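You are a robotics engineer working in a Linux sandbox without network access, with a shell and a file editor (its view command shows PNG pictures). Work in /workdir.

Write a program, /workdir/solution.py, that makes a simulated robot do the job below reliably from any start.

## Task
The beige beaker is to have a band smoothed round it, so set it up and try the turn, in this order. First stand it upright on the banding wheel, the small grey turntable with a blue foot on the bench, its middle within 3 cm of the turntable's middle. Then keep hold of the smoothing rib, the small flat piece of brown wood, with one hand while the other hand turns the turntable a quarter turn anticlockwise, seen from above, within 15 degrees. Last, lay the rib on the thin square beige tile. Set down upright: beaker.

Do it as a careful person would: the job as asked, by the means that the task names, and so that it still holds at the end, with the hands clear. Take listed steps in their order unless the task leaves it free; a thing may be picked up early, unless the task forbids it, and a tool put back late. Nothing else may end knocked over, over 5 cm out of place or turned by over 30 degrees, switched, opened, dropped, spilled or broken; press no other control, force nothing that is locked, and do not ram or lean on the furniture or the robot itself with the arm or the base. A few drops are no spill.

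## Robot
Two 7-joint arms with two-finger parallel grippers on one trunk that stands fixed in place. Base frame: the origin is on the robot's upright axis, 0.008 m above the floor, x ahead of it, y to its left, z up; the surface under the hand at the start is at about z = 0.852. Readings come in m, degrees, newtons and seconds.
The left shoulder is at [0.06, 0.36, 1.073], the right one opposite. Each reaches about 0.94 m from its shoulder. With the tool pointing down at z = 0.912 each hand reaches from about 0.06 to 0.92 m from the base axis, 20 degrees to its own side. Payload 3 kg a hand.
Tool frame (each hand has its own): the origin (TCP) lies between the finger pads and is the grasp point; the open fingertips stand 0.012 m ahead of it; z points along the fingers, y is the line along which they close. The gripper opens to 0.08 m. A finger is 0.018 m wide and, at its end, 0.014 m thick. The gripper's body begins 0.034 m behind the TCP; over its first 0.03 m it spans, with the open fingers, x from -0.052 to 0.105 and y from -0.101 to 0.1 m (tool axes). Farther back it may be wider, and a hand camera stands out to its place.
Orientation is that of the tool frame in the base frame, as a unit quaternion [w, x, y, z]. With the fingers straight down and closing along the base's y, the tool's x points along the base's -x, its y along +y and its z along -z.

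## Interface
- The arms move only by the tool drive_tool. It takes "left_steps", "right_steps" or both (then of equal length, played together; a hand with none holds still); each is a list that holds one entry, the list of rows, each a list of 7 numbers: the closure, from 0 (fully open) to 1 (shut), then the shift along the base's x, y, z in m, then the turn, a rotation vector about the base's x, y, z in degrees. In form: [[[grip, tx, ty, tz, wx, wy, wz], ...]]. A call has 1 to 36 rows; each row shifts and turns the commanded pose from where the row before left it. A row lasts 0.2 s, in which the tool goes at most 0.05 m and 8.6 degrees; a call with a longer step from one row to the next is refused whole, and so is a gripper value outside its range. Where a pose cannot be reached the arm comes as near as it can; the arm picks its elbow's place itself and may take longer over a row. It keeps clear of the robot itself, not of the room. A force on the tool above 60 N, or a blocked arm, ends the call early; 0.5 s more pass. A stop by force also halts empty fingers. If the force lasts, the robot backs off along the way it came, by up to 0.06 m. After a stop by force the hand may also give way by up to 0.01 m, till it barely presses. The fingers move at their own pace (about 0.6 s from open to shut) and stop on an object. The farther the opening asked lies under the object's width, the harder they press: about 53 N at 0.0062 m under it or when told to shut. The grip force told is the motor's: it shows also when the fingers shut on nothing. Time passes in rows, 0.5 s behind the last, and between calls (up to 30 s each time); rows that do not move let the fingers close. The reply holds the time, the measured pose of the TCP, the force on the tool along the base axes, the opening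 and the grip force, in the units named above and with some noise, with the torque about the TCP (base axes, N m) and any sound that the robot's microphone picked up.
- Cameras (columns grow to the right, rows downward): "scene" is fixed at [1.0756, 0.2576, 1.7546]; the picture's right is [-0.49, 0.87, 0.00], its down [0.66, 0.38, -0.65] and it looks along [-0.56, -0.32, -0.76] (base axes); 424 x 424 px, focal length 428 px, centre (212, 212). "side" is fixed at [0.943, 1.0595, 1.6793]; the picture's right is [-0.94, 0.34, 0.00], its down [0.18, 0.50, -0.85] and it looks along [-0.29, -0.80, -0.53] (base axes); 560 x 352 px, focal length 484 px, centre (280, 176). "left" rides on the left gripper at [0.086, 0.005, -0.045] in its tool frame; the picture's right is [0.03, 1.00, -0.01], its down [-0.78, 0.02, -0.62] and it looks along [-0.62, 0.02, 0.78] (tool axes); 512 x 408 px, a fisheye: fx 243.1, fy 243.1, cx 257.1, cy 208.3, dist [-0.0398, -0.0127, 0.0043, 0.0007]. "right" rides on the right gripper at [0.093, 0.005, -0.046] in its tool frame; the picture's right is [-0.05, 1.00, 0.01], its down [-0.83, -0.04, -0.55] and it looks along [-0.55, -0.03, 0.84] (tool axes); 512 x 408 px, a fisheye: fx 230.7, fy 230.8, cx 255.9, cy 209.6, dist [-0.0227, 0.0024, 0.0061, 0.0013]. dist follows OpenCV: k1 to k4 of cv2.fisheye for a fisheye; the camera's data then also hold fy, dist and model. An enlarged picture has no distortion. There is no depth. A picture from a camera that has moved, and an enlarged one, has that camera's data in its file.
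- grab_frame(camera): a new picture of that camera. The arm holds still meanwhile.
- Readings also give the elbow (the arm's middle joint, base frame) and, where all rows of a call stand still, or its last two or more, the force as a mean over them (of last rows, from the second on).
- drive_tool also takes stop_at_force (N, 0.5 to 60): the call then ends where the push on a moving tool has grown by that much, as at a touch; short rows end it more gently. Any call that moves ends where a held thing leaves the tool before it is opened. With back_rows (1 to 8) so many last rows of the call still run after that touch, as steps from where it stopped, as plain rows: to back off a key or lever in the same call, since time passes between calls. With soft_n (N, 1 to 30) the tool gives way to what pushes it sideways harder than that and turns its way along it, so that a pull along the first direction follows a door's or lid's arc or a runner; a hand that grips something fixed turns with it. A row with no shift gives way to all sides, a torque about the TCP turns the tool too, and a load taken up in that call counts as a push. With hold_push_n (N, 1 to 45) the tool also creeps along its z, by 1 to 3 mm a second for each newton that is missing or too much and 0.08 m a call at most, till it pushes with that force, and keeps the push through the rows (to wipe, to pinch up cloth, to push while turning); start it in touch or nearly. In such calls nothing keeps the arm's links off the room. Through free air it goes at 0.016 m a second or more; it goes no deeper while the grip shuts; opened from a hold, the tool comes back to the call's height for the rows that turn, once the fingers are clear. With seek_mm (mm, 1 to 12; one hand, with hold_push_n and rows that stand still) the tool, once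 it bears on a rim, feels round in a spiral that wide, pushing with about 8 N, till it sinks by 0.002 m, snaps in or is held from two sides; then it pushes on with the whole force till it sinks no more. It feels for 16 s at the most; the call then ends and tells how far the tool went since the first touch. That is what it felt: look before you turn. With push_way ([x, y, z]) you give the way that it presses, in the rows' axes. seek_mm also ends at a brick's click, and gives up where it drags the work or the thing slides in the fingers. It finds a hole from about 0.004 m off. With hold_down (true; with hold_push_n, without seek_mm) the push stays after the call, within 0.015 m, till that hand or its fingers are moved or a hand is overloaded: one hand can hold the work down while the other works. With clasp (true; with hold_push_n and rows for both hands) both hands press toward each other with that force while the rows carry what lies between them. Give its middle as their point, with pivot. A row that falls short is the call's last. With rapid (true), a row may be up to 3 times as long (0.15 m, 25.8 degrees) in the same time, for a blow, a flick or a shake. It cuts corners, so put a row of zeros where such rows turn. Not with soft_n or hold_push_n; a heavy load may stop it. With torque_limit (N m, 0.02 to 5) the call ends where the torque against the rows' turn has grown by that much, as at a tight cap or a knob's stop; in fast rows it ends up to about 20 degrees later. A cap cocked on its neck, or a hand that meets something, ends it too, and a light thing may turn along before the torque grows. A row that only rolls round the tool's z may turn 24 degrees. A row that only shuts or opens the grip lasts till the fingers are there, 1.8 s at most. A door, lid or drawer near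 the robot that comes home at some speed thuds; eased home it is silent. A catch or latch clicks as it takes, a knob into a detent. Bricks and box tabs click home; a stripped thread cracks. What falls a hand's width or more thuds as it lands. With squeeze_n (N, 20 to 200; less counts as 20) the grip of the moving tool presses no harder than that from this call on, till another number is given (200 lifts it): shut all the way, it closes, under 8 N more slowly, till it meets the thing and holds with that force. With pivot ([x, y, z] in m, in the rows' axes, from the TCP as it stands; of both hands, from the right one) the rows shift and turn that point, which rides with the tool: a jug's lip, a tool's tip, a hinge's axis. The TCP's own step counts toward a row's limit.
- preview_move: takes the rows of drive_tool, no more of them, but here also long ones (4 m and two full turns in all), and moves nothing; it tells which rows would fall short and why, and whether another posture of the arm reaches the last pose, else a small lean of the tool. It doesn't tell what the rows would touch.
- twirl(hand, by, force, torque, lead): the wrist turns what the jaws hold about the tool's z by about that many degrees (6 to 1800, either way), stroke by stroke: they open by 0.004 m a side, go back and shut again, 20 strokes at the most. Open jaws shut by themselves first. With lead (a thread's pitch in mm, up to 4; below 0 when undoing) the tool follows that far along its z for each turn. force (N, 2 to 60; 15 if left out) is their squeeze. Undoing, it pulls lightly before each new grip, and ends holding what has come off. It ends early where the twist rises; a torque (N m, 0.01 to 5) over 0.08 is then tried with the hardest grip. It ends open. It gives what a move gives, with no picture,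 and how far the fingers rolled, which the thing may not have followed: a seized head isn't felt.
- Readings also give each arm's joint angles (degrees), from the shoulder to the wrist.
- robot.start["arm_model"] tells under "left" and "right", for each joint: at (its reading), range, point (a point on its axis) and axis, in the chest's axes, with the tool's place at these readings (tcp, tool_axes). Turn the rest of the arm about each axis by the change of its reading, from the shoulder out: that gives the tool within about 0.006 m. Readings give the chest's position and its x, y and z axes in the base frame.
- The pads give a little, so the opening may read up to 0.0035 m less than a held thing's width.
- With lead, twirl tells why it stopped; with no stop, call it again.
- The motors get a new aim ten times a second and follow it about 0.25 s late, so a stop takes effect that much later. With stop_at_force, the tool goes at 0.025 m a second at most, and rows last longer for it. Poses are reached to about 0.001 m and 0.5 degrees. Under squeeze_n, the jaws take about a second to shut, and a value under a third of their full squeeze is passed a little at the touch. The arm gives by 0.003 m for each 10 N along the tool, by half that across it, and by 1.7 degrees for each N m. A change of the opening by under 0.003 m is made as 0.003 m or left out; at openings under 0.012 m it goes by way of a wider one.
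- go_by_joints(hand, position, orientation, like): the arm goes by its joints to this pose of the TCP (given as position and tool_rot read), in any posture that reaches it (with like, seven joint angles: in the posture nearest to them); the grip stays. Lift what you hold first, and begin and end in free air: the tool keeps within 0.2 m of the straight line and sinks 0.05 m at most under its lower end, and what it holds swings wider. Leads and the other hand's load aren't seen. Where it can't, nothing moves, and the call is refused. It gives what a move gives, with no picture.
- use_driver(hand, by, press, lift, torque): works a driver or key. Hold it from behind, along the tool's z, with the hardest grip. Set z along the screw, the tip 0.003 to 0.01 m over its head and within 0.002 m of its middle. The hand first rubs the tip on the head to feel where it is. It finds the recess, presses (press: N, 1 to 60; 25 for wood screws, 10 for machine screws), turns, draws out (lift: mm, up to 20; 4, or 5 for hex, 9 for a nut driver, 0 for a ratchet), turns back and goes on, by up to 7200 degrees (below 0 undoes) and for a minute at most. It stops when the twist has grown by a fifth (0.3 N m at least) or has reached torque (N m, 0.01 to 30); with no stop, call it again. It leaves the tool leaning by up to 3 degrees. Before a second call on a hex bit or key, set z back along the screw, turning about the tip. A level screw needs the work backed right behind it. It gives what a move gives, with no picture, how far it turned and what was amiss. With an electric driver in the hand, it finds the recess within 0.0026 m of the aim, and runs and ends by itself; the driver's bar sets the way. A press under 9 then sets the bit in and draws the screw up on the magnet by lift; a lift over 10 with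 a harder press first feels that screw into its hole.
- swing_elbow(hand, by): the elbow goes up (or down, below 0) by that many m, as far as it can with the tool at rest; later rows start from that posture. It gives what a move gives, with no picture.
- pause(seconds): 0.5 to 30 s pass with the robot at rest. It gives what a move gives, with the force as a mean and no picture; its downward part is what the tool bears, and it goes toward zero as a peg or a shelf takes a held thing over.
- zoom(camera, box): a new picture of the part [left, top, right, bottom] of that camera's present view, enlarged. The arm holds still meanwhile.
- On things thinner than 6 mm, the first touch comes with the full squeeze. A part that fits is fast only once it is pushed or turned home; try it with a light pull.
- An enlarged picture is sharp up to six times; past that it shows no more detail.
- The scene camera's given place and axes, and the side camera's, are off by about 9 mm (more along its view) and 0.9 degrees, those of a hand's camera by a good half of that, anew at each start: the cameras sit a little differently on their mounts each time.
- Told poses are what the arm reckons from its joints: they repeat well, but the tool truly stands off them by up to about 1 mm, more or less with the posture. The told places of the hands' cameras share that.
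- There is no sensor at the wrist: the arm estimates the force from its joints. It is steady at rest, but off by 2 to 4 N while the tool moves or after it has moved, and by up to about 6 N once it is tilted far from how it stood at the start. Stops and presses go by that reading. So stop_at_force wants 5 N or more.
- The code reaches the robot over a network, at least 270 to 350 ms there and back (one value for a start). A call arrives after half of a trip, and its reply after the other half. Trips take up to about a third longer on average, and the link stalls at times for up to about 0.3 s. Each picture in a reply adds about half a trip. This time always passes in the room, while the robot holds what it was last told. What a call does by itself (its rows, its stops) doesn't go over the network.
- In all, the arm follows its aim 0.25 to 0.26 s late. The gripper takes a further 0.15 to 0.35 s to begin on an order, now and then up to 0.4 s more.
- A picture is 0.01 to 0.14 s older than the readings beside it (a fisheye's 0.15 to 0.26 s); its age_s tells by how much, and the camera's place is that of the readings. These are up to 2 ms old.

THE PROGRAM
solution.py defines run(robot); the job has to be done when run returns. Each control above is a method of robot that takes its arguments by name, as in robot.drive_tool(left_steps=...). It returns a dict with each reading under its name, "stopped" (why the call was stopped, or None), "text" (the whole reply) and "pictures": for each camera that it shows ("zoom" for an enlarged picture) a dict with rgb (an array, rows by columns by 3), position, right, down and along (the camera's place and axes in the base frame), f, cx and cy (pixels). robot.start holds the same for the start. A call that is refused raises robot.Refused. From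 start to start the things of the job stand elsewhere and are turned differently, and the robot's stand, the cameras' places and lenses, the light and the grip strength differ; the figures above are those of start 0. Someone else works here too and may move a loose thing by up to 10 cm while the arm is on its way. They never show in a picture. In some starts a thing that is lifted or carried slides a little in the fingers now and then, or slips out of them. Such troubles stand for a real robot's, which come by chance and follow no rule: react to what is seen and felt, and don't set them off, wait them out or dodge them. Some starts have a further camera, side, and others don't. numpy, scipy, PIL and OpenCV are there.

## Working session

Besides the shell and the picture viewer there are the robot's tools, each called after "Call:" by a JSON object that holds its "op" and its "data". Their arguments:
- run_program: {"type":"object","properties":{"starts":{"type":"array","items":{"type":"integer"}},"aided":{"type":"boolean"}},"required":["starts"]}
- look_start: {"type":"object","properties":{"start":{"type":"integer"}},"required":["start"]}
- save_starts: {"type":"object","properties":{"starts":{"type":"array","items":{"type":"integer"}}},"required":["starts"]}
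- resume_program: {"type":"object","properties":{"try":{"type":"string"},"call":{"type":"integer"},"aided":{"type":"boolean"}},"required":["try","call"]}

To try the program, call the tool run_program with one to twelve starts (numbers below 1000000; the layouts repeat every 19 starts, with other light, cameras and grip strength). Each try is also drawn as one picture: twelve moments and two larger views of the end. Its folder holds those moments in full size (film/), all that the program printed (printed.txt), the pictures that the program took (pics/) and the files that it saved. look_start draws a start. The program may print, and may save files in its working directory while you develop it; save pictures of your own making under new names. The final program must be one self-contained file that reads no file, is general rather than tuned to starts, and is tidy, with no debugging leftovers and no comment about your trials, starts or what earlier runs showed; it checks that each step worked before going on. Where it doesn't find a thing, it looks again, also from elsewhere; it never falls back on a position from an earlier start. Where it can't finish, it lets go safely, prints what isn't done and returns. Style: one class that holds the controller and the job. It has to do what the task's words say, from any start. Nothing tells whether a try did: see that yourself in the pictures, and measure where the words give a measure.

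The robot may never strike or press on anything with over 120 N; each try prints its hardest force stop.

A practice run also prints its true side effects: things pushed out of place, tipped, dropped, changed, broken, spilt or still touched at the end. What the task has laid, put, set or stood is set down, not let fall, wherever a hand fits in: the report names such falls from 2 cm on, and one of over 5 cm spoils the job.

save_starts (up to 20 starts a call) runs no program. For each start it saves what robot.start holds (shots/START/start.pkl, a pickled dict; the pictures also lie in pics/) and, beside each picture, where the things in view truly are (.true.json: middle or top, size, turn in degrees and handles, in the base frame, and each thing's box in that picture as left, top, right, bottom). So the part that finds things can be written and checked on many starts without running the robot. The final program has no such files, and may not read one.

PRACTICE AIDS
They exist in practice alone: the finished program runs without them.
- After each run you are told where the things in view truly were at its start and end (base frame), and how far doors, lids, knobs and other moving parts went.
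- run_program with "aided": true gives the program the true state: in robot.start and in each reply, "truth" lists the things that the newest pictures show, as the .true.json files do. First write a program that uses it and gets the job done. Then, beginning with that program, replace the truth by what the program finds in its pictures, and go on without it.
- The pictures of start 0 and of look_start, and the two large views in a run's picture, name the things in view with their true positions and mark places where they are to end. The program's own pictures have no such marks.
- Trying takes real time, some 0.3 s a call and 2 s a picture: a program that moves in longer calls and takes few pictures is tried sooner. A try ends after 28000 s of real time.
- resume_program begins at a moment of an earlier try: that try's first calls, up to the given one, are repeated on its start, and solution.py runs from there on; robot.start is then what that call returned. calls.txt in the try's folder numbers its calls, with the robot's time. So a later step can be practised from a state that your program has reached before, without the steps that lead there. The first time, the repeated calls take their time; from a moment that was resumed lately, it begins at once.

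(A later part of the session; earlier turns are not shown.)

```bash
        unmoved = max(fit(views, thing, tints, shift=(0.001,) * 3, turn=(1,) * 3,
                          reaches=(0.006,) * 2)["score"] for tints in choices)
        slid = max((fit(views, thing, tints, shift=(0.012, 0.012, 0.006), turn=(8,) * 3)
                    for tints in choices), key=score_of)
        if slid["score"] > max(0.6, unmoved + 0.12):
            self.note_load(hand, slid, load["least_opening"])
        return max(unmoved, slid["score"]) > 0.45

    def survey(self):
        """Look over the bench, true up the cameras on it and find the things."""
        views = [self.make_view(*item) for item in self.robot.start["pictures"].items()]
        result = None
        for offset in (np.zeros(3), np.array([-0.04, 0.03, 0.0])):
            for poses in zip(*map(self.lookouts, SIDE)):
                self.follow({hand: self.eased(hand, self.route(hand, shifted(pose, offset)), 0.045)
                             for hand, pose in zip(SIDE, poses)})
                views += self.look(*SIDE)
            result = calibrate(views)
            if result:
                self.bench, self.mounting = result
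                self.bench_top, self.clutter = map_bench(views, self.bench)
                for kind in ("wheel", "tile", "beaker", "rib", "bottle"):
                    found = self.search(kind, self.unhidden(kind, views))
                    if found["score"] > (0.35 if kind == "bottle" else 0.55):
                        self.things[kind] = found
            missing = {"wheel", "tile", "beaker", "rib"} - set(self.things)
            if not missing:
                break
        if not self.mounting:
            raise RuntimeError("the bench cannot be made out")
        for kind in sorted(missing, reverse=True):
            self.find(kind, "right")
        plane = grid(*AREA, CELL, self.bench)
        for thing in self.things.values():
            radius = apart(corners(thing), thing["at"]).max()
            self.clutter &= apart(plane, thing["at"]) > max(radius + 0.005, 0.06)
        self.first_pattern = wheel_pattern(self.unhidden("wheel", views), self.things["wheel"])

    # -- taking and putting

    def grasp(self, hand, kind, grasps_of):
        """One try at gripping a thing. None if this hand has no way to, else whether it holds."""
        grasp = self.choose(hand, grasps_of(self.things[kind]), ignore=kind)
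        if not grasp:
            return None
        self.opening[hand] = grasp["opening"]
        if not (self.travel(hand, shifted(grasp["pose"], grasp["back"]))
                and self.stays(kind, hand)):
            return False
        grasp = self.nearest(grasps_of(self.things[kind]), grasp)
        waiting = shifted(grasp["pose"], grasp["back"])
        self.move(hand, waiting)
        if grasp.get("on_floor"):
            arrived = (self.feel(hand, shifted(grasp["pose"], -0.014 * UP), 0.0185)
                       and self.rise(hand, 0.001))
        else:
            arrived = self.feel(hand, grasp["pose"], 0.006)
        if arrived:
            least, most = grasp["width"]
            if least < self.set_fingers(hand, 0) < most:
                self.note_load(hand, self.things[kind], 0.7 * least)
                if self.check_load(hand, self.look(hand)):
                    return True
                del self.load[hand]
            self.set_fingers(hand, grasp["opening"])
        self.move(hand, waiting)
        self.stays(kind, hand)
        return False

    def try_hands(self, kind, hands, grasps_of):
        """One try at lifting a thing with the first hand that has a way to; None if none has."""
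        for hand in hands:
            gripped = self.grasp(hand, kind, grasps_of)
            if gripped:
                self.rise(hand, 0.04)
                self.recover(hand, kind)
            if gripped is not None:
                return hand
        return None

    def holder(self, kind):
        return next((hand for hand, load in self.load.items() if load["kind"] == kind), None)

    def recover(self, hand, kind):
        """If a hand has lost its load, draw it back and see where the thing went."""
        if hand not in self.load:
            self.rise(hand, max(0.02, self.bench + 0.22 - self.aim[hand][2]))
            self.find(kind, hand)

    def take(self, kind, hands):
        """Get a thing into one of these hands, the first for choice. Gives that hand."""
        for _ in range(8):
            if self.holder(kind):
                return self.holder(kind)
            if not lies(self.things[kind]):
                hand = self.try_hands(kind, hands, edge_grasps if kind == "rib" else rim_grasps)
            else:
                hand = self.try_hands(kind, hands, mouth_grasps) or self.swing_round(hands)
            if not hand:
                raise RuntimeError(f"no hand can get at the {kind}")
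        raise RuntimeError(f"the {kind} could not be picked up")

    def swing_round(self, hands):
        """Lay the fallen beaker where, and so that, the right hand can reach into its mouth."""
        hand = self.try_hands("beaker", hands, belly_grasps)
        if hand in self.load:
            options = self.placings(hand, self.free_spots(), upright=False)
            for option in options:
                option["cost"] += min(self.price("right", grasp) for grasp in
                                      mouth_grasps(self.load_at(hand, option["pose"])))
            placing = self.choose(hand, options)
            if not placing:
                raise RuntimeError("there is no room to stand the beaker up")
            if self.travel(hand, shifted(placing["pose"], placing["back"])):
                self.set_down(hand, placing)
            if hand in self.load:
                raise RuntimeError("the fallen beaker could not be laid down again")
            self.recover(hand, "beaker")
        return hand

    def placings(self, hand, spots, upright=True):
        """Plans that rest the held thing on one of these spots, turned any way."""
        load = self.load[hand]
        x, y, z = FINGERS_DOWN @ load["axes"][:, 2] if upright else UP
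        level = np.r_[0, 0, 0, 0, np.degrees([-np.arcsin(x), np.arctan2(y, z)])]
        thing = self.load_at(hand, level)
        foot = np.r_[thing["at"][:2], foot_of(thing)]
        opening = min(self.readings[hand + "_opening"] + 0.022, FULL_OPENING)
        return [plan([*(spot - turned(yaw) @ foot), yaw, *level[4:]], 0.03 * UP, cost,
                     opening=opening)
                for spot, cost in spots for yaw in range(-240, 241, 15)]

    def set_down(self, hand, placing):
        """Lower the load till it rests, let go and draw back. Tells whether that went well."""
        if not (self.move(hand, shifted(placing["pose"], placing["back"]))
                and self.feel(hand, shifted(placing["pose"], -0.014 * UP), 0.028)):
            return False
        del self.load[hand]
        self.set_fingers(hand, placing["opening"])
        self.rise(hand, 0.075)
        return True

    def put(self, hand, spots_of, support=None):
        """One try at setting the load down. False if this hand reaches none of the spots."""
        kind = self.load[hand]["kind"]
        placing = self.choose(hand, self.placings(hand, spots_of()))
        if not placing:
            return False
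        if self.travel(hand, shifted(placing["pose"], placing["back"])):
            views = self.look(hand)
            self.check_load(hand, views)
            if (not support or self.stays(support, hand, views)) and hand in self.load:
                if self.set_down(hand, self.nearest(self.placings(hand, spots_of()), placing)):
                    self.stays(kind, hand)
                    self.placed = kind
                    return True
        self.recover(hand, kind)
        return True

    def deliver(self, kind, hands, support, spots_of, is_there):
        """Bring a thing onto its support, by way of the bench if the hands have to change."""
        for _ in range(8):
            hand = self.take(kind, hands)
            self.placed = None
            if not self.put(hand, spots_of, support):
                self.hand_over(hand)
                hands = (OTHER[hand], hand)
            elif self.placed and is_there():
                return
        raise RuntimeError(f"the {kind} could not be set on the {support}")

    def hand_over(self, hand):
        if not self.put(hand, self.free_spots):
            raise RuntimeError("there is no free place on the bench to change hands")

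    def make_way(self, hand):
        """Take a hand, with whatever it holds, out of the other one's way."""
        if hand not in self.load:
            self.park(hand)
            return
        pose = self.aim[hand]
        edge = max(self.things["wheel"]["at"][1] + 0.42, 0.25) if hand == "left" else 0.25
        if SIDE[hand] * pose[1] < edge - 0.02:
            spot = np.r_[0.46, SIDE[hand] * edge, pose[2]]
            swing = bearing(spot - self.shoulder[hand]) - bearing(pose[:3] - self.shoulder[hand])
            self.travel(hand, np.r_[spot, pose[3] + swing, pose[4:]])

    # -- the wheel

    def wheel_angle(self):
        """Look at the wheel and the beaker. Gives how far the wheel is turned from the start."""
        self.make_way("left")
        for aside in (0, 25, -25, 0):
            middle = self.things["wheel"]["at"]
            yaw = bearing(middle - self.shoulder["right"]) + aside
            self.travel("right", np.r_[middle - 0.08 * heading(yaw) + 0.145 * UP, yaw, 0, 0])
            views = self.look("right")
            if all([self.stays(kind, "right", views) for kind in ("beaker", "wheel")]):
                pattern = wheel_pattern(self.unhidden("wheel", views), self.things["wheel"])
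                angle = turn_between(self.first_pattern, pattern)
                if angle is not None:
                    return angle
        raise RuntimeError("the wheel's turn cannot be read")

    def on_wheel(self, yaw, depth=0.0):
        """The right hand's pose with shut fingertips near the wheel's edge, leaning outward."""
        wheel = self.things["wheel"]
        spot = wheel["at"] - (half_size(wheel)[0] - 0.015) * heading(yaw)
        return np.r_[spot[:2], top_of(wheel) + FINGERTIP + 0.002 - depth, yaw, -19, 0]

    def stroke(self, angle):
        """Press the right fingertips on the wheel's top and lead it round by this angle."""
        facing = bearing(self.things["wheel"]["at"] - self.shoulder["right"])
        options = [plan(self.on_wheel(yaw), 0.03 * UP, opening=0,
                        cost=self.strain("right", self.on_wheel(yaw + angle)))
                   for yaw in facing - angle / 2 + np.arange(-30, 31, 10)]
        start = self.choose("right", options, ignore="wheel")
        if not start:
            raise RuntimeError("the right hand cannot get at the wheel")
        self.opening["right"] = 0
        if not (self.travel("right", shifted(start["pose"], start["back"]))
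                and self.stays("wheel", "right")):
            return
        yaw = start["pose"][3]
        if self.feel("right", self.on_wheel(yaw, 0.012), 0.02) and "left" in self.load:
            depth = self.on_wheel(yaw)[2] - self.aim["right"][2] + 0.0035
            shares = (1 - np.cos(np.linspace(0, np.pi, int(abs(angle) / 4) + 6))) / 2
            arc = [self.on_wheel(yaw + share * angle, depth) for share in (0, *shares, 1)]
            self.follow({"right": arc, "left": [self.aim["left"]]})
        self.follow({"right": self.eased("right", [shifted(self.aim["right"], 0.03 * UP)], 0.008)})

    # -- the job

    def beaker_stands(self, within):
        beaker = self.things["beaker"]
        return (self.rests_on("beaker", "wheel") and not lies(beaker)
                and apart(beaker["at"], self.things["wheel"]["at"]) < within)

    def rib_lies(self):
        return (self.rests_on("rib", "tile")
                and beyond_edge(self.things["tile"], self.things["rib"]["at"]) < -0.03)

    def stand_beaker(self):
        def middle():
            wheel = self.things["wheel"]
            return [(np.r_[wheel["at"][:2], top_of(wheel)], 0)]

        self.deliver("beaker", ("right", "left"), "wheel", middle,
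                     lambda: self.beaker_stands(0.014))

    def turn_wheel(self):
        """Make the whole quarter turn while the left hand has hold of the rib."""
        from_start = False
        for _ in range(12):
            if "left" not in self.load:
                from_start = False
                if self.take("rib", ("left", "right")) == "right":
                    self.hand_over("right")
                    continue
            angle = self.wheel_angle()
            from_start = from_start or abs(angle) < 6
            to_go = wrap(90 * from_start - angle)
            if "left" in self.load:
                if from_start and abs(to_go) < 6:
                    return
                self.stroke(np.clip(to_go, -100, 100))
            self.recover("left", "rib")
        raise RuntimeError("the wheel could not be turned")

    def lay_rib(self):
        def near_middle():
            tile = self.things["tile"]
            middle = np.r_[tile["at"][:2], top_of(tile)]
            return [(middle, 0)] + [(middle + off * heading(way), (off / 0.011) ** 2)
                                    for off in (0.009, 0.018) for way in range(0, 360, 45)]

        self.park("right")
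        self.deliver("rib", ("left", "right"), "tile", near_middle, self.rib_lies)

    def let_go(self):
        """Set down whatever is still held, and take both hands clear."""
        for hand in list(self.load):
            pose = self.aim[hand]
            drop = foot_of(self.load_at(hand, pose)) - self.bench
            self.feel(hand, shifted(pose, -(drop + 0.01) * UP), 0.02)
            self.load.pop(hand, None)
            self.set_fingers(hand, min(self.readings[hand + "_opening"] + 0.025, FULL_OPENING))
            self.rise(hand, 0.08)
        for hand in SIDE:
            self.park(hand)

    def work(self):
        steps = [("find the things", self.survey),
                 ("stand the beaker on the wheel", self.stand_beaker),
                 ("turn the wheel while holding the rib", self.turn_wheel),
                 ("lay the rib on the tile", self.lay_rib)]
        try:
            while steps:
                steps[0][1]()
                print(f"Done: {steps.pop(0)[0]}.")
        except (RuntimeError, self.robot.Refused) as trouble:
            print(f"Stopped, because {trouble}. Not done: {'; '.join(name for name, _ in steps)}.")
        finally:
            self.let_go()


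def run(robot):
    Potter(robot).work()
EOF
python3 - <<'EOF'
s=open('/workdir/src/a_vision.py').read()
s=s.replace('''

def likely_spots(''','''

def score_of(thing):
    return thing["score"]


def refit(views, thing, tints, **freedom):
    """The best fit from a thing's place and, unless that one is good, from beside it."""
    best = fit(views, thing, tints, **freedom)
    for way in range(0, 360, 90):
        if best["score"] < 0.9:
            nudged = dict(thing, at=thing["at"] + 0.012 * heading(way))
            best = max(best, fit(views, nudged, tints, **freedom), key=score_of)
    return best


def likely_spots(''')
open('/workdir/src/a_vision.py','w').write(s)
EOF
cat > src/c_dev.py <<'EOF'


# ======== development wrapper (not part of the final program)
import pickle, time, traceback
_LOG = open('log.txt', 'w')
def _f(x):
    if isinstance(x, dict):
        if 'kind' in x: return f"<{x['kind']} {np.round(x['at'],3).tolist()} yaw{bearing(x['axes'][:,2 if lies(x) else 0]):.0f} lean{lean_of(x):.0f} s{x['size'][0]:.2f} sc{x['score']:.2f}>"
        if 'pose' in x: return 'plan' + _f(x['pose'])
        if 'rgb' in x: return x.get('camera', 'pic')
    if isinstance(x, np.ndarray): return '[' + ' '.join(f'{v:.3f}' if i < 3 else f'{v:.0f}' for i, v in enumerate(x)) + ']'
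    if isinstance(x, (list, tuple)): return '(' + ','.join(map(_f, x[:5])) + ')' if len(x) < 6 else f'({len(x)})'
    if callable(x): return x.__name__
    if isinstance(x, float): return f'{x:.4f}'
    return str(x)
def log(*a): _LOG.write(' '.join(map(_f, a)) + '\n'); _LOG.flush()
_print = print
def print(*a):
    log('PRINT', *a)
    if not a[0].startswith('Done'): _print(*a)
class Dev(Potter):
    pics = []; depth = 0; stack = []
    def make_view(s, camera, picture):
        v = super().make_view(camera, picture)
        s.pics.append(dict(camera=camera, picture=picture, readings={k: x for k, x in s.readings.items() if k != 'pictures'}, things=dict(s.things), load=dict(s.load), stack=list(s.stack)))
        return v
    def follow(s, paths, **o):
        r = super().follow(paths, **o)
        extra = [k + ':' + str(x)[:90] for k, x in s.readings.items() if k not in s.robot.start and 'allow' not in k and 'mean' not in k and 'as was asked' not in str(x)]
        if extra: log('  ' * s.depth, '!!', *extra, *[s.measured(h) for h in paths])
        return r
def _wrap(name, show):
    def w(s, *a, **k):
        s.depth += 1; s.stack.append(name); t = time.process_time()
        try: r = getattr(super(Dev, s), name)(*a, **k)
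        finally: s.depth -= 1; s.stack.pop()
        log(f"{s.readings['t']:.0f}" + ' ' * s.depth, name, *[x for x in a if not isinstance(x, list)], '->', r, *show(s, *a))
        return r
    setattr(Dev, name, w)
_no = lambda s, *a: []
for _n in 'choose grasp put wheel_angle stroke set_fingers swing_round'.split(): _wrap(_n, _no)
_wrap('search', lambda s, *a: [f'p{len(s.pics)-1}'])
_wrap('confirm', lambda s, k, *a: [s.things[k], f'p{len(s.pics)-1}'])
_wrap('check_load', lambda s, h, *a: [s.things[s.load[h]['kind']], f'p{len(s.pics)-1}'])
_wrap('feel', lambda s, h, *a: [s.measured(h)])
_wrap('travel', lambda s, h, *a: [str(np.round(s.readings[h + '_joint angles']).astype(int))])
Runner = Dev
def run(robot):
    j = Runner(robot)
    try: j.work()
    except Exception: log(traceback.format_exc()); raise
    finally: pickle.dump(dict(pics=j.pics, start={k: x for k, x in robot.start.items()}, state={k: getattr(j, k) for k in ('mounting', 'bench', 'bench_top', 'clutter', 'first_pattern', 'things')}), open('pics.pkl', 'wb'))
EOF
cat > build.sh <<'EOF'
# usage: sh build.sh [extra dev files in src/]
cd /workdir; cat src/a_vision.py src/b_job.py > solution.py; for f in "$@"; do cat src/$f >> solution.py; done; python3 -m py_compile solution.py
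EOF
sh build.sh c_dev.py; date
```

```text
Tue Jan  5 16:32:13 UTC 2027
```

Call:
{"op": "run_program", "data": {"starts": [4,8,13]}}

```text
start 4: the program ran to its end; ended at 42 s after 20 calls; force stops 0; side effects: none; picture: runs/005_start4/film.png
truly, at the start (base frame, m): biscuit beaker middle [0.325, -0.029, 0.918], turned 0.0 degrees; banding wheel top [0.757, -0.139, 0.933], turned -79.0 degrees; wooden rib middle [0.554, -0.005, 0.873], turned -157.0 degrees; banding wheel top middle [0.757, -0.139, 0.925], turned to -0.0 degrees (shut 0.0, open 360.0); large biscuit tile middle [0.72, 0.035, 0.875], turned 171.0 degrees; wooden paddle middle [0.751, 0.226, 0.878], turned 24.0 degrees; slim clay bottle middle [0.839, 0.419, 0.999]
truly, at the end (base frame, m): biscuit beaker middle [0.342, -0.089, 0.918], turned 0.0 degrees; banding wheel top [0.757, -0.139, 0.933], turned -79.0 degrees; wooden rib middle [0.554, -0.005, 0.873], turned -157.0 degrees; banding wheel top middle [0.757, -0.139, 0.925], turned to -0.0 degrees (shut 0.0, open 360.0); large biscuit tile middle [0.72, 0.035, 0.875], turned 171.0 degrees; grey clay ball middle [0.629, 0.755, 0.9]
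truly, parts that move: banding wheel top turns from 0 (shut) to 360 (open) degrees: -0 at the start, -0 to -0 on the way, -0 at the end; tile drawer slides from 0 (shut) to 320 (open) mm: 0 at the start, 0 to 0 on the way, 0 at the end
Stopped, because no hand can get at the beaker. Not done: stand the beaker on the wheel; turn the wheel while holding the rib; lay the rib on the tile.

start 8: the program ran to its end; ended at 129 s after 58 calls; force stops 0; side effects: none; picture: runs/005_start8/film.png
truly, at the start (base frame, m): biscuit beaker middle [0.447, -0.173, 0.913], turned 147.0 degrees; banding wheel top [0.812, -0.159, 0.928], turned -83.0 degrees; wooden rib middle [0.516, 0.427, 0.868], turned -26.0 degrees; banding wheel top middle [0.812, -0.159, 0.921], turned to -0.0 degrees (shut 0.0, open 360.0); large biscuit tile middle [0.464, 0.082, 0.871], turned 9.0 degrees; wooden paddle middle [0.724, 0.152, 0.873], turned 22.0 degrees
truly, at the end (base frame, m): biscuit beaker middle [0.811, -0.159, 0.976], turned -90.0 degrees; banding wheel top [0.812, -0.159, 0.928], turned 10.0 degrees; wooden rib middle [0.463, 0.081, 0.879], turned -29.0 degrees; banding wheel top middle [0.812, -0.159, 0.921], turned to 93.1 degrees (shut 0.0, open 360.0); large biscuit tile middle [0.464, 0.081, 0.871], turned 9.0 degrees
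truly, parts that move: banding wheel top turns from 0 (shut) to 360 (open) degrees: -0 at the start, -0 to 93.1 on the way, 93.1 at the end; tile drawer slides from 0 (shut) to 320 (open) mm: 0 at the start, 0 to 0 on the way, 0 at the end

start 13: the program ran to its end; ended at 159 s after 77 calls; force stops 0; side effects: none; picture: runs/005_start13/film.png
truly, at the start (base frame, m): biscuit beaker middle [0.386, 0.133, 0.907], turned -65.0 degrees; banding wheel top [0.786, -0.241, 0.922], turned -99.0 degrees; wooden rib middle [0.52, 0.209, 0.862], turned -121.0 degrees; banding wheel top middle [0.786, -0.241, 0.915], turned to -0.0 degrees (shut 0.0, open 360.0); large biscuit tile middle [0.8, -0.079, 0.865], turned 169.0 degrees; banding wheel middle [0.786, -0.241, 0.88], turned -99.0 degrees; wooden paddle middle [0.727, 0.136, 0.867], turned 9.0 degrees; slim clay bottle middle [0.885, 0.322, 0.989]
truly, at the end (base frame, m): biscuit beaker middle [0.786, -0.237, 0.97], turned -15.0 degrees; banding wheel top [0.786, -0.241, 0.922], turned -4.0 degrees; wooden rib middle [0.797, -0.071, 0.873], turned 121.0 degrees; banding wheel top middle [0.786, -0.241, 0.915], turned to 94.5 degrees (shut 0.0, open 360.0); large biscuit tile middle [0.8, -0.079, 0.865], turned 169.0 degrees; round throwing sponge middle [0.912, -0.055, 0.873]; banding wheel middle [0.786, -0.241, 0.88], turned -99.0 degrees; wooden paddle middle [0.727, 0.136, 0.867], turned 9.0 degrees; slim clay bottle middle [0.885, 0.322, 0.989]; grey clay ball middle [0.689, 0.667, 0.889]
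truly, parts that move: banding wheel top turns from 0 (shut) to 360 (open) degrees: -0 at the start, -0 to 95 on the way, 94.5 at the end; tile drawer slides from 0 (shut) to 320 (open) mm: 38.2 at the start, 38.2 to 38.2 on the way, 38.2 at the end; stamp drawer slides from 0 (shut) to 320 (open) mm: 0 at the start, 0 to 0 on the way, 0 at the end
```

```bash
cd /workdir && cat src/a_vision.py
```

```text
"""Stand the beaker on the banding wheel, give the wheel a quarter turn while the other
hand holds the rib, then lay the rib on the tile.

Lengths are in m, angles in degrees, places in the base frame.
A pose is [x, y, z, yaw, pitch, roll]; with all angles zero the fingers point down.
A view is a picture with its camera's place ("eye") and "axes".
A thing has a "kind", a middle ("at"), "axes", a "size" factor per axis and a "score",
the share of its outline that the pictures bear out.
"""
import itertools

import cv2
import numpy as np
from scipy.spatial.transform import Rotation

UP = np.array([0.0, 0.0, 1.0])
FINGERS_DOWN = np.diag([-1.0, 1.0, -1.0])
AREA = ((0.16, -0.56), (1.04, 0.72))
CELL = 0.005
NOMINAL_BENCH = 0.86


# ---------------------------------------------------------------- geometry

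def heading(angle):
    return np.array([np.cos(np.radians(angle)), np.sin(np.radians(angle)), 0.0])


def bearing(vector):
    return np.degrees(np.arctan2(vector[1], vector[0]))


def apart(a, b):
    """Distance seen from above."""
    return np.linalg.norm(np.asarray(a)[..., :2] - np.asarray(b)[..., :2], axis=-1)


def wrap(angle, around=0.0, period=360.0):
    return around + (angle - around + period / 2) % period - period / 2


def turned(yaw, pitch=0.0, roll=0.0):
    return Rotation.from_euler("ZYX", [yaw, pitch, roll], degrees=True).as_matrix()


def tool_axes(pose):
    return turned(*pose[3:]) @ FINGERS_DOWN


def shifted(pose, shift):
    return np.r_[pose[:3] + shift, pose[3:]]


def grid(low, high, cell, z):
    x, y = np.meshgrid(*(np.arange(a, b, cell) for a, b in zip(low, high)), indexing="ij")
    return np.stack([x, y, np.full_like(x, z)], -1)


def block(low, high):
    """Points that fill a box."""
    ticks = [np.linspace(a, b, int(abs(b - a) / 0.025) + 2) for a, b in zip(low, high)]
    return np.array(list(itertools.product(*ticks)))


def lathe(*profile):
    return np.array([r * heading(a) + z * UP for r, z in profile for a in range(0, 360, 9)])


def slab(half_outline, thickness):
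    return np.array([(side * x, y, face * thickness / 2)
                     for x, y in half_outline for side in (1, -1) for face in (1, -1)])


# ---------------------------------------------------------------- things

SHAPES = {
    "beaker": lathe((0.028, -0.0475), (0.032, -0.039), (0.0375, -0.003), (0.039, 0.015),
                    (0.039, 0.0475)),
    "wheel": lathe((0.11, -0.001), (0.11, 0.001)),
    "rib": slab([(0.05, -0.025), (0.0495, -0.002), (0.046, 0.009), (0.036, 0.019),
                 (0.023, 0.024)], 0.006),
    "tile": slab([(0.06, -0.06), (0.06, 0.06)], 0.011),
    "bottle": lathe((0.045, -0.13), (0.055, -0.07), (0.055, 0.02), (0.03, 0.13)),
}
WHEEL_HEIGHT = 0.063
BEAKER_TAPER = 5.0

# Weights on log red, green and blue. PINK and GLOW are blind to the bench's browns and greys.
PINK = np.array([1.0, -1.5, 0.5])
WARM = np.array([1.0, 0.0, -1.0])
LIGHT = np.array([0.0, 1.0, 0.0])
GLOW = WARM + 0.8 * LIGHT
# A main and a second tint, each about 1 higher on the thing than around it.
TINTS = {
    "beaker": (8 * PINK + 1.5 * WARM, 4 * GLOW),
    "wheel": (-6 * PINK - 2.5 * WARM + 1.2 * LIGHT, 3 * LIGHT),
    "rib": (7 * PINK + 1.2 * WARM, 2 * GLOW),
    "rib on tile": (2 * WARM - 1.5 * LIGHT, 3 * WARM),
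    "tile": (6 * PINK + 1.5 * GLOW, 3 * GLOW),
    "bottle": (-1.2 * LIGHT - 1.5 * WARM, -LIGHT),
}


def make_thing(kind, at, axes=np.eye(3), size=np.ones(3)):
    return {"kind": kind, "at": np.array(at, float), "axes": axes, "size": size, "score": 0.0}


def corners(thing):
    return thing["at"] + SHAPES[thing["kind"]] * thing["size"] @ thing["axes"].T


def half_size(thing):
    return np.abs(SHAPES[thing["kind"]]).max(0) * thing["size"]


def top_of(thing):
    return corners(thing)[:, 2].max()


def foot_of(thing):
    return corners(thing)[:, 2].min()


def lean_of(thing):
    return np.degrees(np.arccos(np.clip(thing["axes"][2, 2], -1, 1)))


def lies(thing):
    return lean_of(thing) > 45


def beyond_edge(tile, points):
    """How far points are outside a tile, seen from above; below zero if they are over it."""
    return (np.abs((points - tile["at"]) @ tile["axes"]) - half_size(tile))[..., :2].max(-1)


def resting_ways(kind, at, yaw, size):
    """The ways in which a thing seen at a spot may be resting there."""
    ways = [make_thing(kind, at, turned(yaw), size)]
    if kind == "rib":
        ways.append(make_thing(kind, at, turned(yaw + 180), size))
    if kind == "beaker":
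        radius, _, half_height = half_size(ways[0])
        lower = at + (0.9 * radius - half_height) * UP
        ways += [make_thing(kind, lower, turned(way, 90 - BEAKER_TAPER), size)
                 for way in range(0, 360, 60)]
    return ways


# ---------------------------------------------------------------- cameras

def fisheye_radius(view, angle):
    return angle * (1 + sum(k * angle ** (2 * i + 2) for i, k in enumerate(view["dist"])))


def project(view, points):
    local = (points - view["eye"]) @ view["axes"]
    if view.get("model") == "fisheye":
        off = np.hypot(local[..., 0], local[..., 1]) + 1e-12
        scale = fisheye_radius(view, np.minimum(np.arctan2(off, local[..., 2]), 1.5)) / off
    else:
        scale = 1 / np.maximum(local[..., 2], 1e-3)
    focal = np.array([view["f"], view.get("fy", view["f"])])
    return local[..., :2] * scale[..., None] * focal + [view["cx"] - 0.5, view["cy"] - 0.5]


def rays(view, pixels):
    flat = (pixels + 0.5 - [view["cx"], view["cy"]]) / [view["f"], view.get("fy", view["f"])]
    off = np.linalg.norm(flat, axis=-1, keepdims=True) + 1e-12
    angle = np.arctan(off)
    if view.get("model") == "fisheye":
        for _ in range(8):
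            angle = np.minimum(angle * off / fisheye_radius(view, angle), 1.5)
    return np.concatenate([flat / off * np.sin(angle), np.cos(angle)], -1) @ view["axes"].T


def read(view, pixels):
    """Log colours at a 2-D array of pixels, and whether the sight is clear there."""
    pixels = pixels.astype(np.float32)
    return (cv2.remap(view["colour"], pixels, None, cv2.INTER_LINEAR),
            cv2.remap(view["clear"], pixels, None, cv2.INTER_NEAREST) > 0)


def from_above(view, plane, steepness):
    """The picture laid on a level grid, and where the camera sees that grid well."""
    colour, clear = read(view, project(view, plane))
    sight = view["eye"] - plane
    return colour, clear & (sight[..., 2] > steepness * np.linalg.norm(sight, axis=-1))


def smooth(image, weight, sigma):
    weight = weight.astype(np.float32)
    return (cv2.GaussianBlur(image.astype(np.float32) * weight, (0, 0), sigma)
            / (cv2.GaussianBlur(weight, (0, 0), sigma) + 1e-6))


def grain(colour, clear):
    """The fine pattern of a surface, without its shading."""
    light = colour[..., 1:].mean(-1)
    return np.clip(smooth(light, clear, 0.7) - smooth(light, clear, 5), -0.1, 0.1) * clear


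def remount(view, error):
    """Correct a camera's told place by a shift and a turn in its own axes."""
    axes = np.array([view["right"], view["down"], view["along"]], float).T
    view["eye"] = view["position"] + axes @ error[:3]
    view["axes"] = axes @ Rotation.from_rotvec(error[3:]).as_matrix()


def match_patches(views, height, reach, cell=0.003, half=13):
    """Pairs of views, with their rays in camera axes, that show one spot of the bench."""
    plane = grid(*AREA, cell, height)
    patterns, usable = [], []
    for view in views:
        colour, clear = from_above(view, plane, 0.5)
        patterns.append(np.pad(grain(colour, clear), half + reach))
        usable.append(cv2.erode(clear.astype(np.uint8), np.ones((2 * half + 1,) * 2),
                                borderValue=0) > 0)
    pairs = []
    span = 2 * (half + reach) + 1
    for a, b in itertools.combinations(range(len(views)), 2):
        for i, j in np.argwhere((usable[a] & usable[b])[::20, ::20]) * 20:
            patch = patterns[a][i:i + span, j:j + span][reach:-reach, reach:-reach]
            likeness = cv2.matchTemplate(patterns[b][i:i + span, j:j + span], patch,
                                         cv2.TM_CCOEFF_NORMED)
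            k, m = np.unravel_index(likeness.argmax(), likeness.shape)
            if likeness[k, m] < 0.7 or min(k, m) == 0 or max(k, m) == 2 * reach:
                continue
            before, after = likeness[[k - 1, k], [m, m - 1]], likeness[[k + 1, k], [m, m + 1]]
            sharpness = 2 * likeness[k, m] - before - after
            if sharpness.min() < 0.04:
                continue
            shift = (np.array([k, m]) - reach + (after - before) / 2 / sharpness) * cell
            pairs.append((a, b, (plane[i, j] - views[a]["eye"]) @ views[a]["axes"],
                          (plane[i, j] + [*shift, 0] - views[b]["eye"]) @ views[b]["axes"]))
    return pairs


def calibrate(views):
    """The bench's height and the cameras' mounting errors that make the views agree."""
    cameras = sorted({view["camera"] for view in views})
    doubt = np.r_[np.concatenate([np.repeat((0.004, 0.007) if name in ("left", "right")
                                            else (0.009, 0.013), 3) for name in cameras]), 0.02]

    def unpack(guess):
        errors = dict(zip(cameras, (guess * doubt)[:-1].reshape(-1, 6)))
        for view in views:
            remount(view, errors[view["camera"]])
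        return NOMINAL_BENCH + guess[-1] * doubt[-1], errors

    def gaps(guess, a, b, rays_a, rays_b):
        height = unpack(guess)[0]
        eyes, axes = (np.array([view[key] for view in views]) for key in ("eye", "axes"))
        spots = []
        for index, local in ((a, rays_a), (b, rays_b)):
            ray = np.einsum("nij,nj->ni", axes[index], local)
            spots.append(eyes[index, :2] + ray[:, :2] * (height - eyes[index, 2:]) / ray[:, 2:])
        return spots[0] - spots[1]

    guess = np.zeros(len(doubt))
    unit = np.eye(len(doubt))
    for reach, spreads in ((14, (0.012, 0.008, 0.005, 0.003, 0.002)),
                           (3, (0.0015, 0.001, 0.0007, 0.0007, 0.0007))):
        pairs = match_patches(views, unpack(guess)[0], reach)
        if len(pairs) < 60:
            return None
        pairs = [np.array(column) for column in zip(*pairs)]
        for spread in spreads:
            gap = gaps(guess, *pairs)
            slope = np.stack([(gaps(guess + 0.01 * e, *pairs) - gap).ravel() / 0.01
                              for e in unit], 1)
            weight = np.repeat(1 / (1 + (gap ** 2).sum(1) / spread ** 2) ** 2, 2)
            weighted = slope.T * weight * 0.1 / spread ** 2
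            guess -= np.linalg.solve(weighted @ slope + unit, weighted @ gap.ravel() + guess)
    if np.median(np.linalg.norm(gaps(guess, *pairs), axis=1)) > 0.002:
        return None
    return unpack(guess)


def map_bench(views, height):
    """Two masks over the AREA grid: the bench's top, and what lies about on it."""
    plane = grid(*AREA, CELL, height)
    colours, clear = map(np.array, zip(*(from_above(view, plane, 0.4) for view in views)))
    patterns = np.array([grain(*layer) for layer in zip(colours, clear)])
    count, power = clear.sum(0), (patterns ** 2).sum(0)
    agreement = (smooth(patterns.sum(0) ** 2 - power, count > 1, 4)
                 / (smooth((count - 1) * power, count > 1, 4) + 1e-9))
    level = cv2.morphologyEx((agreement > 0.25).astype(np.uint8), cv2.MORPH_OPEN, np.ones((9, 9)))
    patch = max(cv2.findContours(level, cv2.RETR_EXTERNAL, cv2.CHAIN_APPROX_SIMPLE)[0],
                key=cv2.contourArea)
    rectangle = cv2.boxPoints(cv2.minAreaRect(patch)).round().astype(np.int32)
    top = cv2.fillConvexPoly(np.zeros_like(level), rectangle, 1) > 0
    layers = [np.ma.array(colour - np.median(colour[seen & top], 0), mask=np.dstack([~seen] * 3))
              for colour, seen in zip(colours, clear) if (seen & top).any()]
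    mosaic = np.ma.median(np.ma.stack(layers), 0).filled(0)
    glow = mosaic @ GLOW
    odd = (np.abs(mosaic @ PINK) > 0.035) | (glow < -0.5) | (mosaic @ WARM > 0.25)
    odd |= glow - smooth(glow, top & ~odd, 10) > 0.11
    return top, cv2.morphologyEx(odd.astype(np.uint8), cv2.MORPH_OPEN, np.ones((3, 3))) > 0


# ---------------------------------------------------------------- finding things

def silhouette(view, thing, count=48):
    """Points along a thing's outline in a view, their pixels and outward directions."""
    points = corners(thing)
    ahead = thing["at"] - view["eye"]
    across = np.cross(view["axes"][:, 1], ahead)
    basis = np.array([across, np.cross(ahead, across), ahead])
    local = (points - view["eye"]) @ (basis.T / np.linalg.norm(basis, axis=1))
    flat = (local[:, :2] / np.maximum(local[:, 2:], 0.01)).astype(np.float32)
    hull = cv2.convexHull(flat, returnPoints=False)[:, 0]
    loop = np.r_[hull, hull[0]]
    way = np.r_[0, np.linalg.norm(np.diff(flat[loop], axis=0), axis=1).cumsum()]
    marks = (np.arange(count) + np.array([[0.5], [0.4], [0.6]])) / count * way[-1]
    rim = np.stack([np.interp(marks, way, column) for column in points[loop].T], -1)
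    pixels, behind, beyond = project(view, rim)
    outward = (beyond - behind)[:, ::-1] * [1, -1]
    return rim[0], pixels, outward / (np.linalg.norm(outward, axis=1, keepdims=True) + 1e-9)


def screened(view, screens):
    """A copy of a view in which what lies behind these things counts as hidden."""
    clear = view["clear"].copy()
    for thing in screens:
        if (thing["at"] - view["eye"]) @ view["axes"][:, 2] > 0.02:
            outline = silhouette(view, thing)[1].round().astype(np.int32)
            cv2.fillPoly(clear, [outline], 0)
            cv2.polylines(clear, [outline], True, 0, 5)
    return dict(view, clear=clear)


def find_edges(view, thing, tints, reach):
    """Look across the outline for steps in the tints.

    Gives, for each outline point in sight, how far out the step lies (m), its strength
    (0 to 1), its uncertainty (m), and how the point moves outward with the thing's
    shift, turn, width and height.
    """
    rim, pixels, outward = silhouette(view, thing)
    gain = ((project(view, rim + 1e-4 * np.eye(3)[:, None]) - pixels) * outward).sum(-1).T / 1e-4
    density = np.linalg.norm(gain, axis=1) + 1e-6
    stride = np.maximum(reach * density, 5) / 12
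    along = stride[:, None] * np.arange(-12, 13)
    colour, clear = read(view, pixels[:, None] + along[..., None] * outward[:, None])
    seen = clear[:, 8:17].all(1)
    if seen.sum() < 12:
        return None
    level, second = (colour @ tint for tint in tints)
    inner, outer = (level[seen, part][clear[seen, part]] for part in (slice(9), slice(16, 25)))
    inside, outside = np.percentile(inner, 55), np.percentile(outer, 45)
    level = np.clip((level - outside) / max(inside - outside, 0.4), 0, 1)
    window = np.array([[1, 1, 1, 0.5, 0, -0.5, -1, -1, -1]]) / 3.5
    whole = cv2.erode(clear.astype(np.uint8), np.ones(window.shape))
    step = cv2.filter2D(level, -1, window) + 0.8 * np.tanh(cv2.filter2D(second, -1, window))
    step = (step * whole)[:, 3:-3]
    best = 1 + (step * (1 - 0.3 * np.linspace(-1, 1, 19) ** 2))[:, 1:-1].argmax(1)
    before, strength, after = (step[np.arange(len(step)), best + k] for k in (-1, 0, 1))
    between = np.clip((after - before) / 2 / np.maximum(2 * strength - before - after, 1e-3),
                      -1, 1)
    offset = (best - 9 + between) * stride / density
    normal, arm = gain / density[:, None], rim - thing["at"]
    stretch = (normal @ thing["axes"]) * (arm @ thing["axes"])
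    slope = np.c_[normal, np.cross(arm, normal), stretch[:, :2].sum(1), stretch[:, 2]]
    noise = np.hypot(0.0008, 0.6 / density)
    return offset[seen], np.clip(strength[seen], 0, 1), noise[seen], slope[seen]


def fit(views, thing, tints, shift=(0.05, 0.05, 0), turn=(0, 0, 30), stretch=(0, 0),
        reaches=(0.026, 0.026, 0.02, 0.014, 0.009, 0.006, 0.006)):
    """Move a thing, about as far as allowed, till its outline lies on the edges seen."""
    thing = dict(thing, score=0.0)
    freedom = np.r_[shift, np.radians(turn), stretch]
    used = np.zeros(len(freedom))
    for reach in reaches:
        edges = [e for e in (find_edges(view, thing, tints, reach) for view in views) if e]
        if not edges:
            return dict(thing, score=0.0)
        offset, strength, noise, slope = (np.concatenate(column) for column in zip(*edges))
        slope = slope * freedom
        change = np.zeros(len(freedom))
        for spread in (reach, reach / 2, reach / 4):
            miss = offset - slope @ change
            weighted = slope.T * strength ** 3 / noise ** 2 / (1 + (miss / spread) ** 2) ** 2 / 4
            change = np.linalg.solve(weighted @ slope + np.eye(len(freedom)),
                                     weighted @ offset - used)
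        agrees = (np.abs(offset - slope @ change) < 1.8 * noise) & (strength > 0.5)
        used += change
        change *= freedom
        thing.update(at=thing["at"] + change[:3],
                     axes=Rotation.from_rotvec(change[3:6]).as_matrix() @ thing["axes"],
                     size=np.clip(thing["size"] * (1 + change[[6, 6, 7]]), 0.85, 1.15),
                     score=agrees.sum() / max(len(agrees), 24))
    return thing


def score_of(thing):
    return thing["score"]


def refit(views, thing, tints, **freedom):
    """The best fit from a thing's place and, unless that one is good, from beside it."""
    best = fit(views, thing, tints, **freedom)
    for way in range(0, 360, 90):
        if best["score"] < 0.9:
            nudged = dict(thing, at=thing["at"] + 0.012 * heading(way))
            best = max(best, fit(views, nudged, tints, **freedom), key=score_of)
    return best


def likely_spots(views, kind, tint, height, region, count=6):
    """Places at this height, with a yaw each, where a patch of the tint has a kind's shape."""
    plane = grid(*AREA, CELL, height)
    total, weight = np.zeros(plane.shape[:2]), np.zeros(plane.shape[:2])
    for view in views:
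        colour, clear = from_above(view, plane, 0.3)
        if (clear & region).any():
            level = colour @ tint
            total += np.clip(level - np.median(level[clear & region]), 0, 1) * clear
            weight += clear
    level = (total / np.maximum(weight, 1)).astype(np.float32)
    yaws = {"rib": range(0, 180, 20), "tile": range(0, 90, 15)}.get(kind, [0])
    responses = []
    for yaw in yaws:
        outline = (SHAPES[kind] @ turned(yaw).T)[:, :2] / CELL + 30
        shape = np.zeros((61, 61), np.float32)
        cv2.fillConvexPoly(shape, cv2.convexHull(outline.round().astype(np.int32)), 1)
        ring = cv2.dilate(shape, np.ones((9, 9))) - shape
        responses.append(cv2.filter2D(level, -1, shape / shape.sum() - 0.8 * ring / ring.sum(),
                                      borderType=cv2.BORDER_CONSTANT))
    response, best_yaw = np.max(responses, 0) * region, np.argmax(responses, 0)
    spots = []
    while len(spots) < count and response.max() > 0.12:
        peak = np.unravel_index(response.argmax(), response.shape)
        spots.append((plane[peak], yaws[best_yaw[peak]]))
        response[apart(plane, plane[peak]) < 0.05] = 0
    return spots


def wheel_pattern(views, wheel):
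    """The mottling of the wheel's top by radius (rows) and degree round it (columns)."""
    circle = np.array([heading(angle) for angle in range(-20, 380)])
    radii = np.linspace(0.35, 0.93, 36) * half_size(wheel)[0]
    plane = np.r_[wheel["at"][:2], top_of(wheel)] + radii[:, None, None] * circle
    total = weight = 0
    for view in views:
        colour, clear = from_above(view, plane, 0.5)
        pattern, clear = grain(colour, clear)[:, 20:-20], clear[:, 20:-20]
        rings = pattern.sum(1, keepdims=True) / np.maximum(clear.sum(1, keepdims=True), 1)
        total = total + (pattern - rings) * clear
        weight = weight + clear
    return total / np.maximum(weight, 1), weight > 0


def turn_between(before, after):
    """How far anticlockwise one wheel pattern lies from another; None if unclear."""
    def by_turn(a, b):
        return np.fft.irfft((np.fft.rfft(a).conj() * np.fft.rfft(b)).sum(0))

    (old, old_seen), (new, new_seen) = before, after
    power = by_turn(old ** 2, new_seen) * by_turn(old_seen, new ** 2)
    likeness = by_turn(old, new) / np.sqrt(np.maximum(power, 1e-9))
    likeness[by_turn(old_seen, new_seen) < 0.15 * old.size] = 0
    best = int(likeness.argmax())
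    rival = likeness[np.abs(wrap(np.arange(360) - best)) > 8].max()
    return wrap(best) if likeness[best] > max(0.25, 1.5 * rival) else None
```

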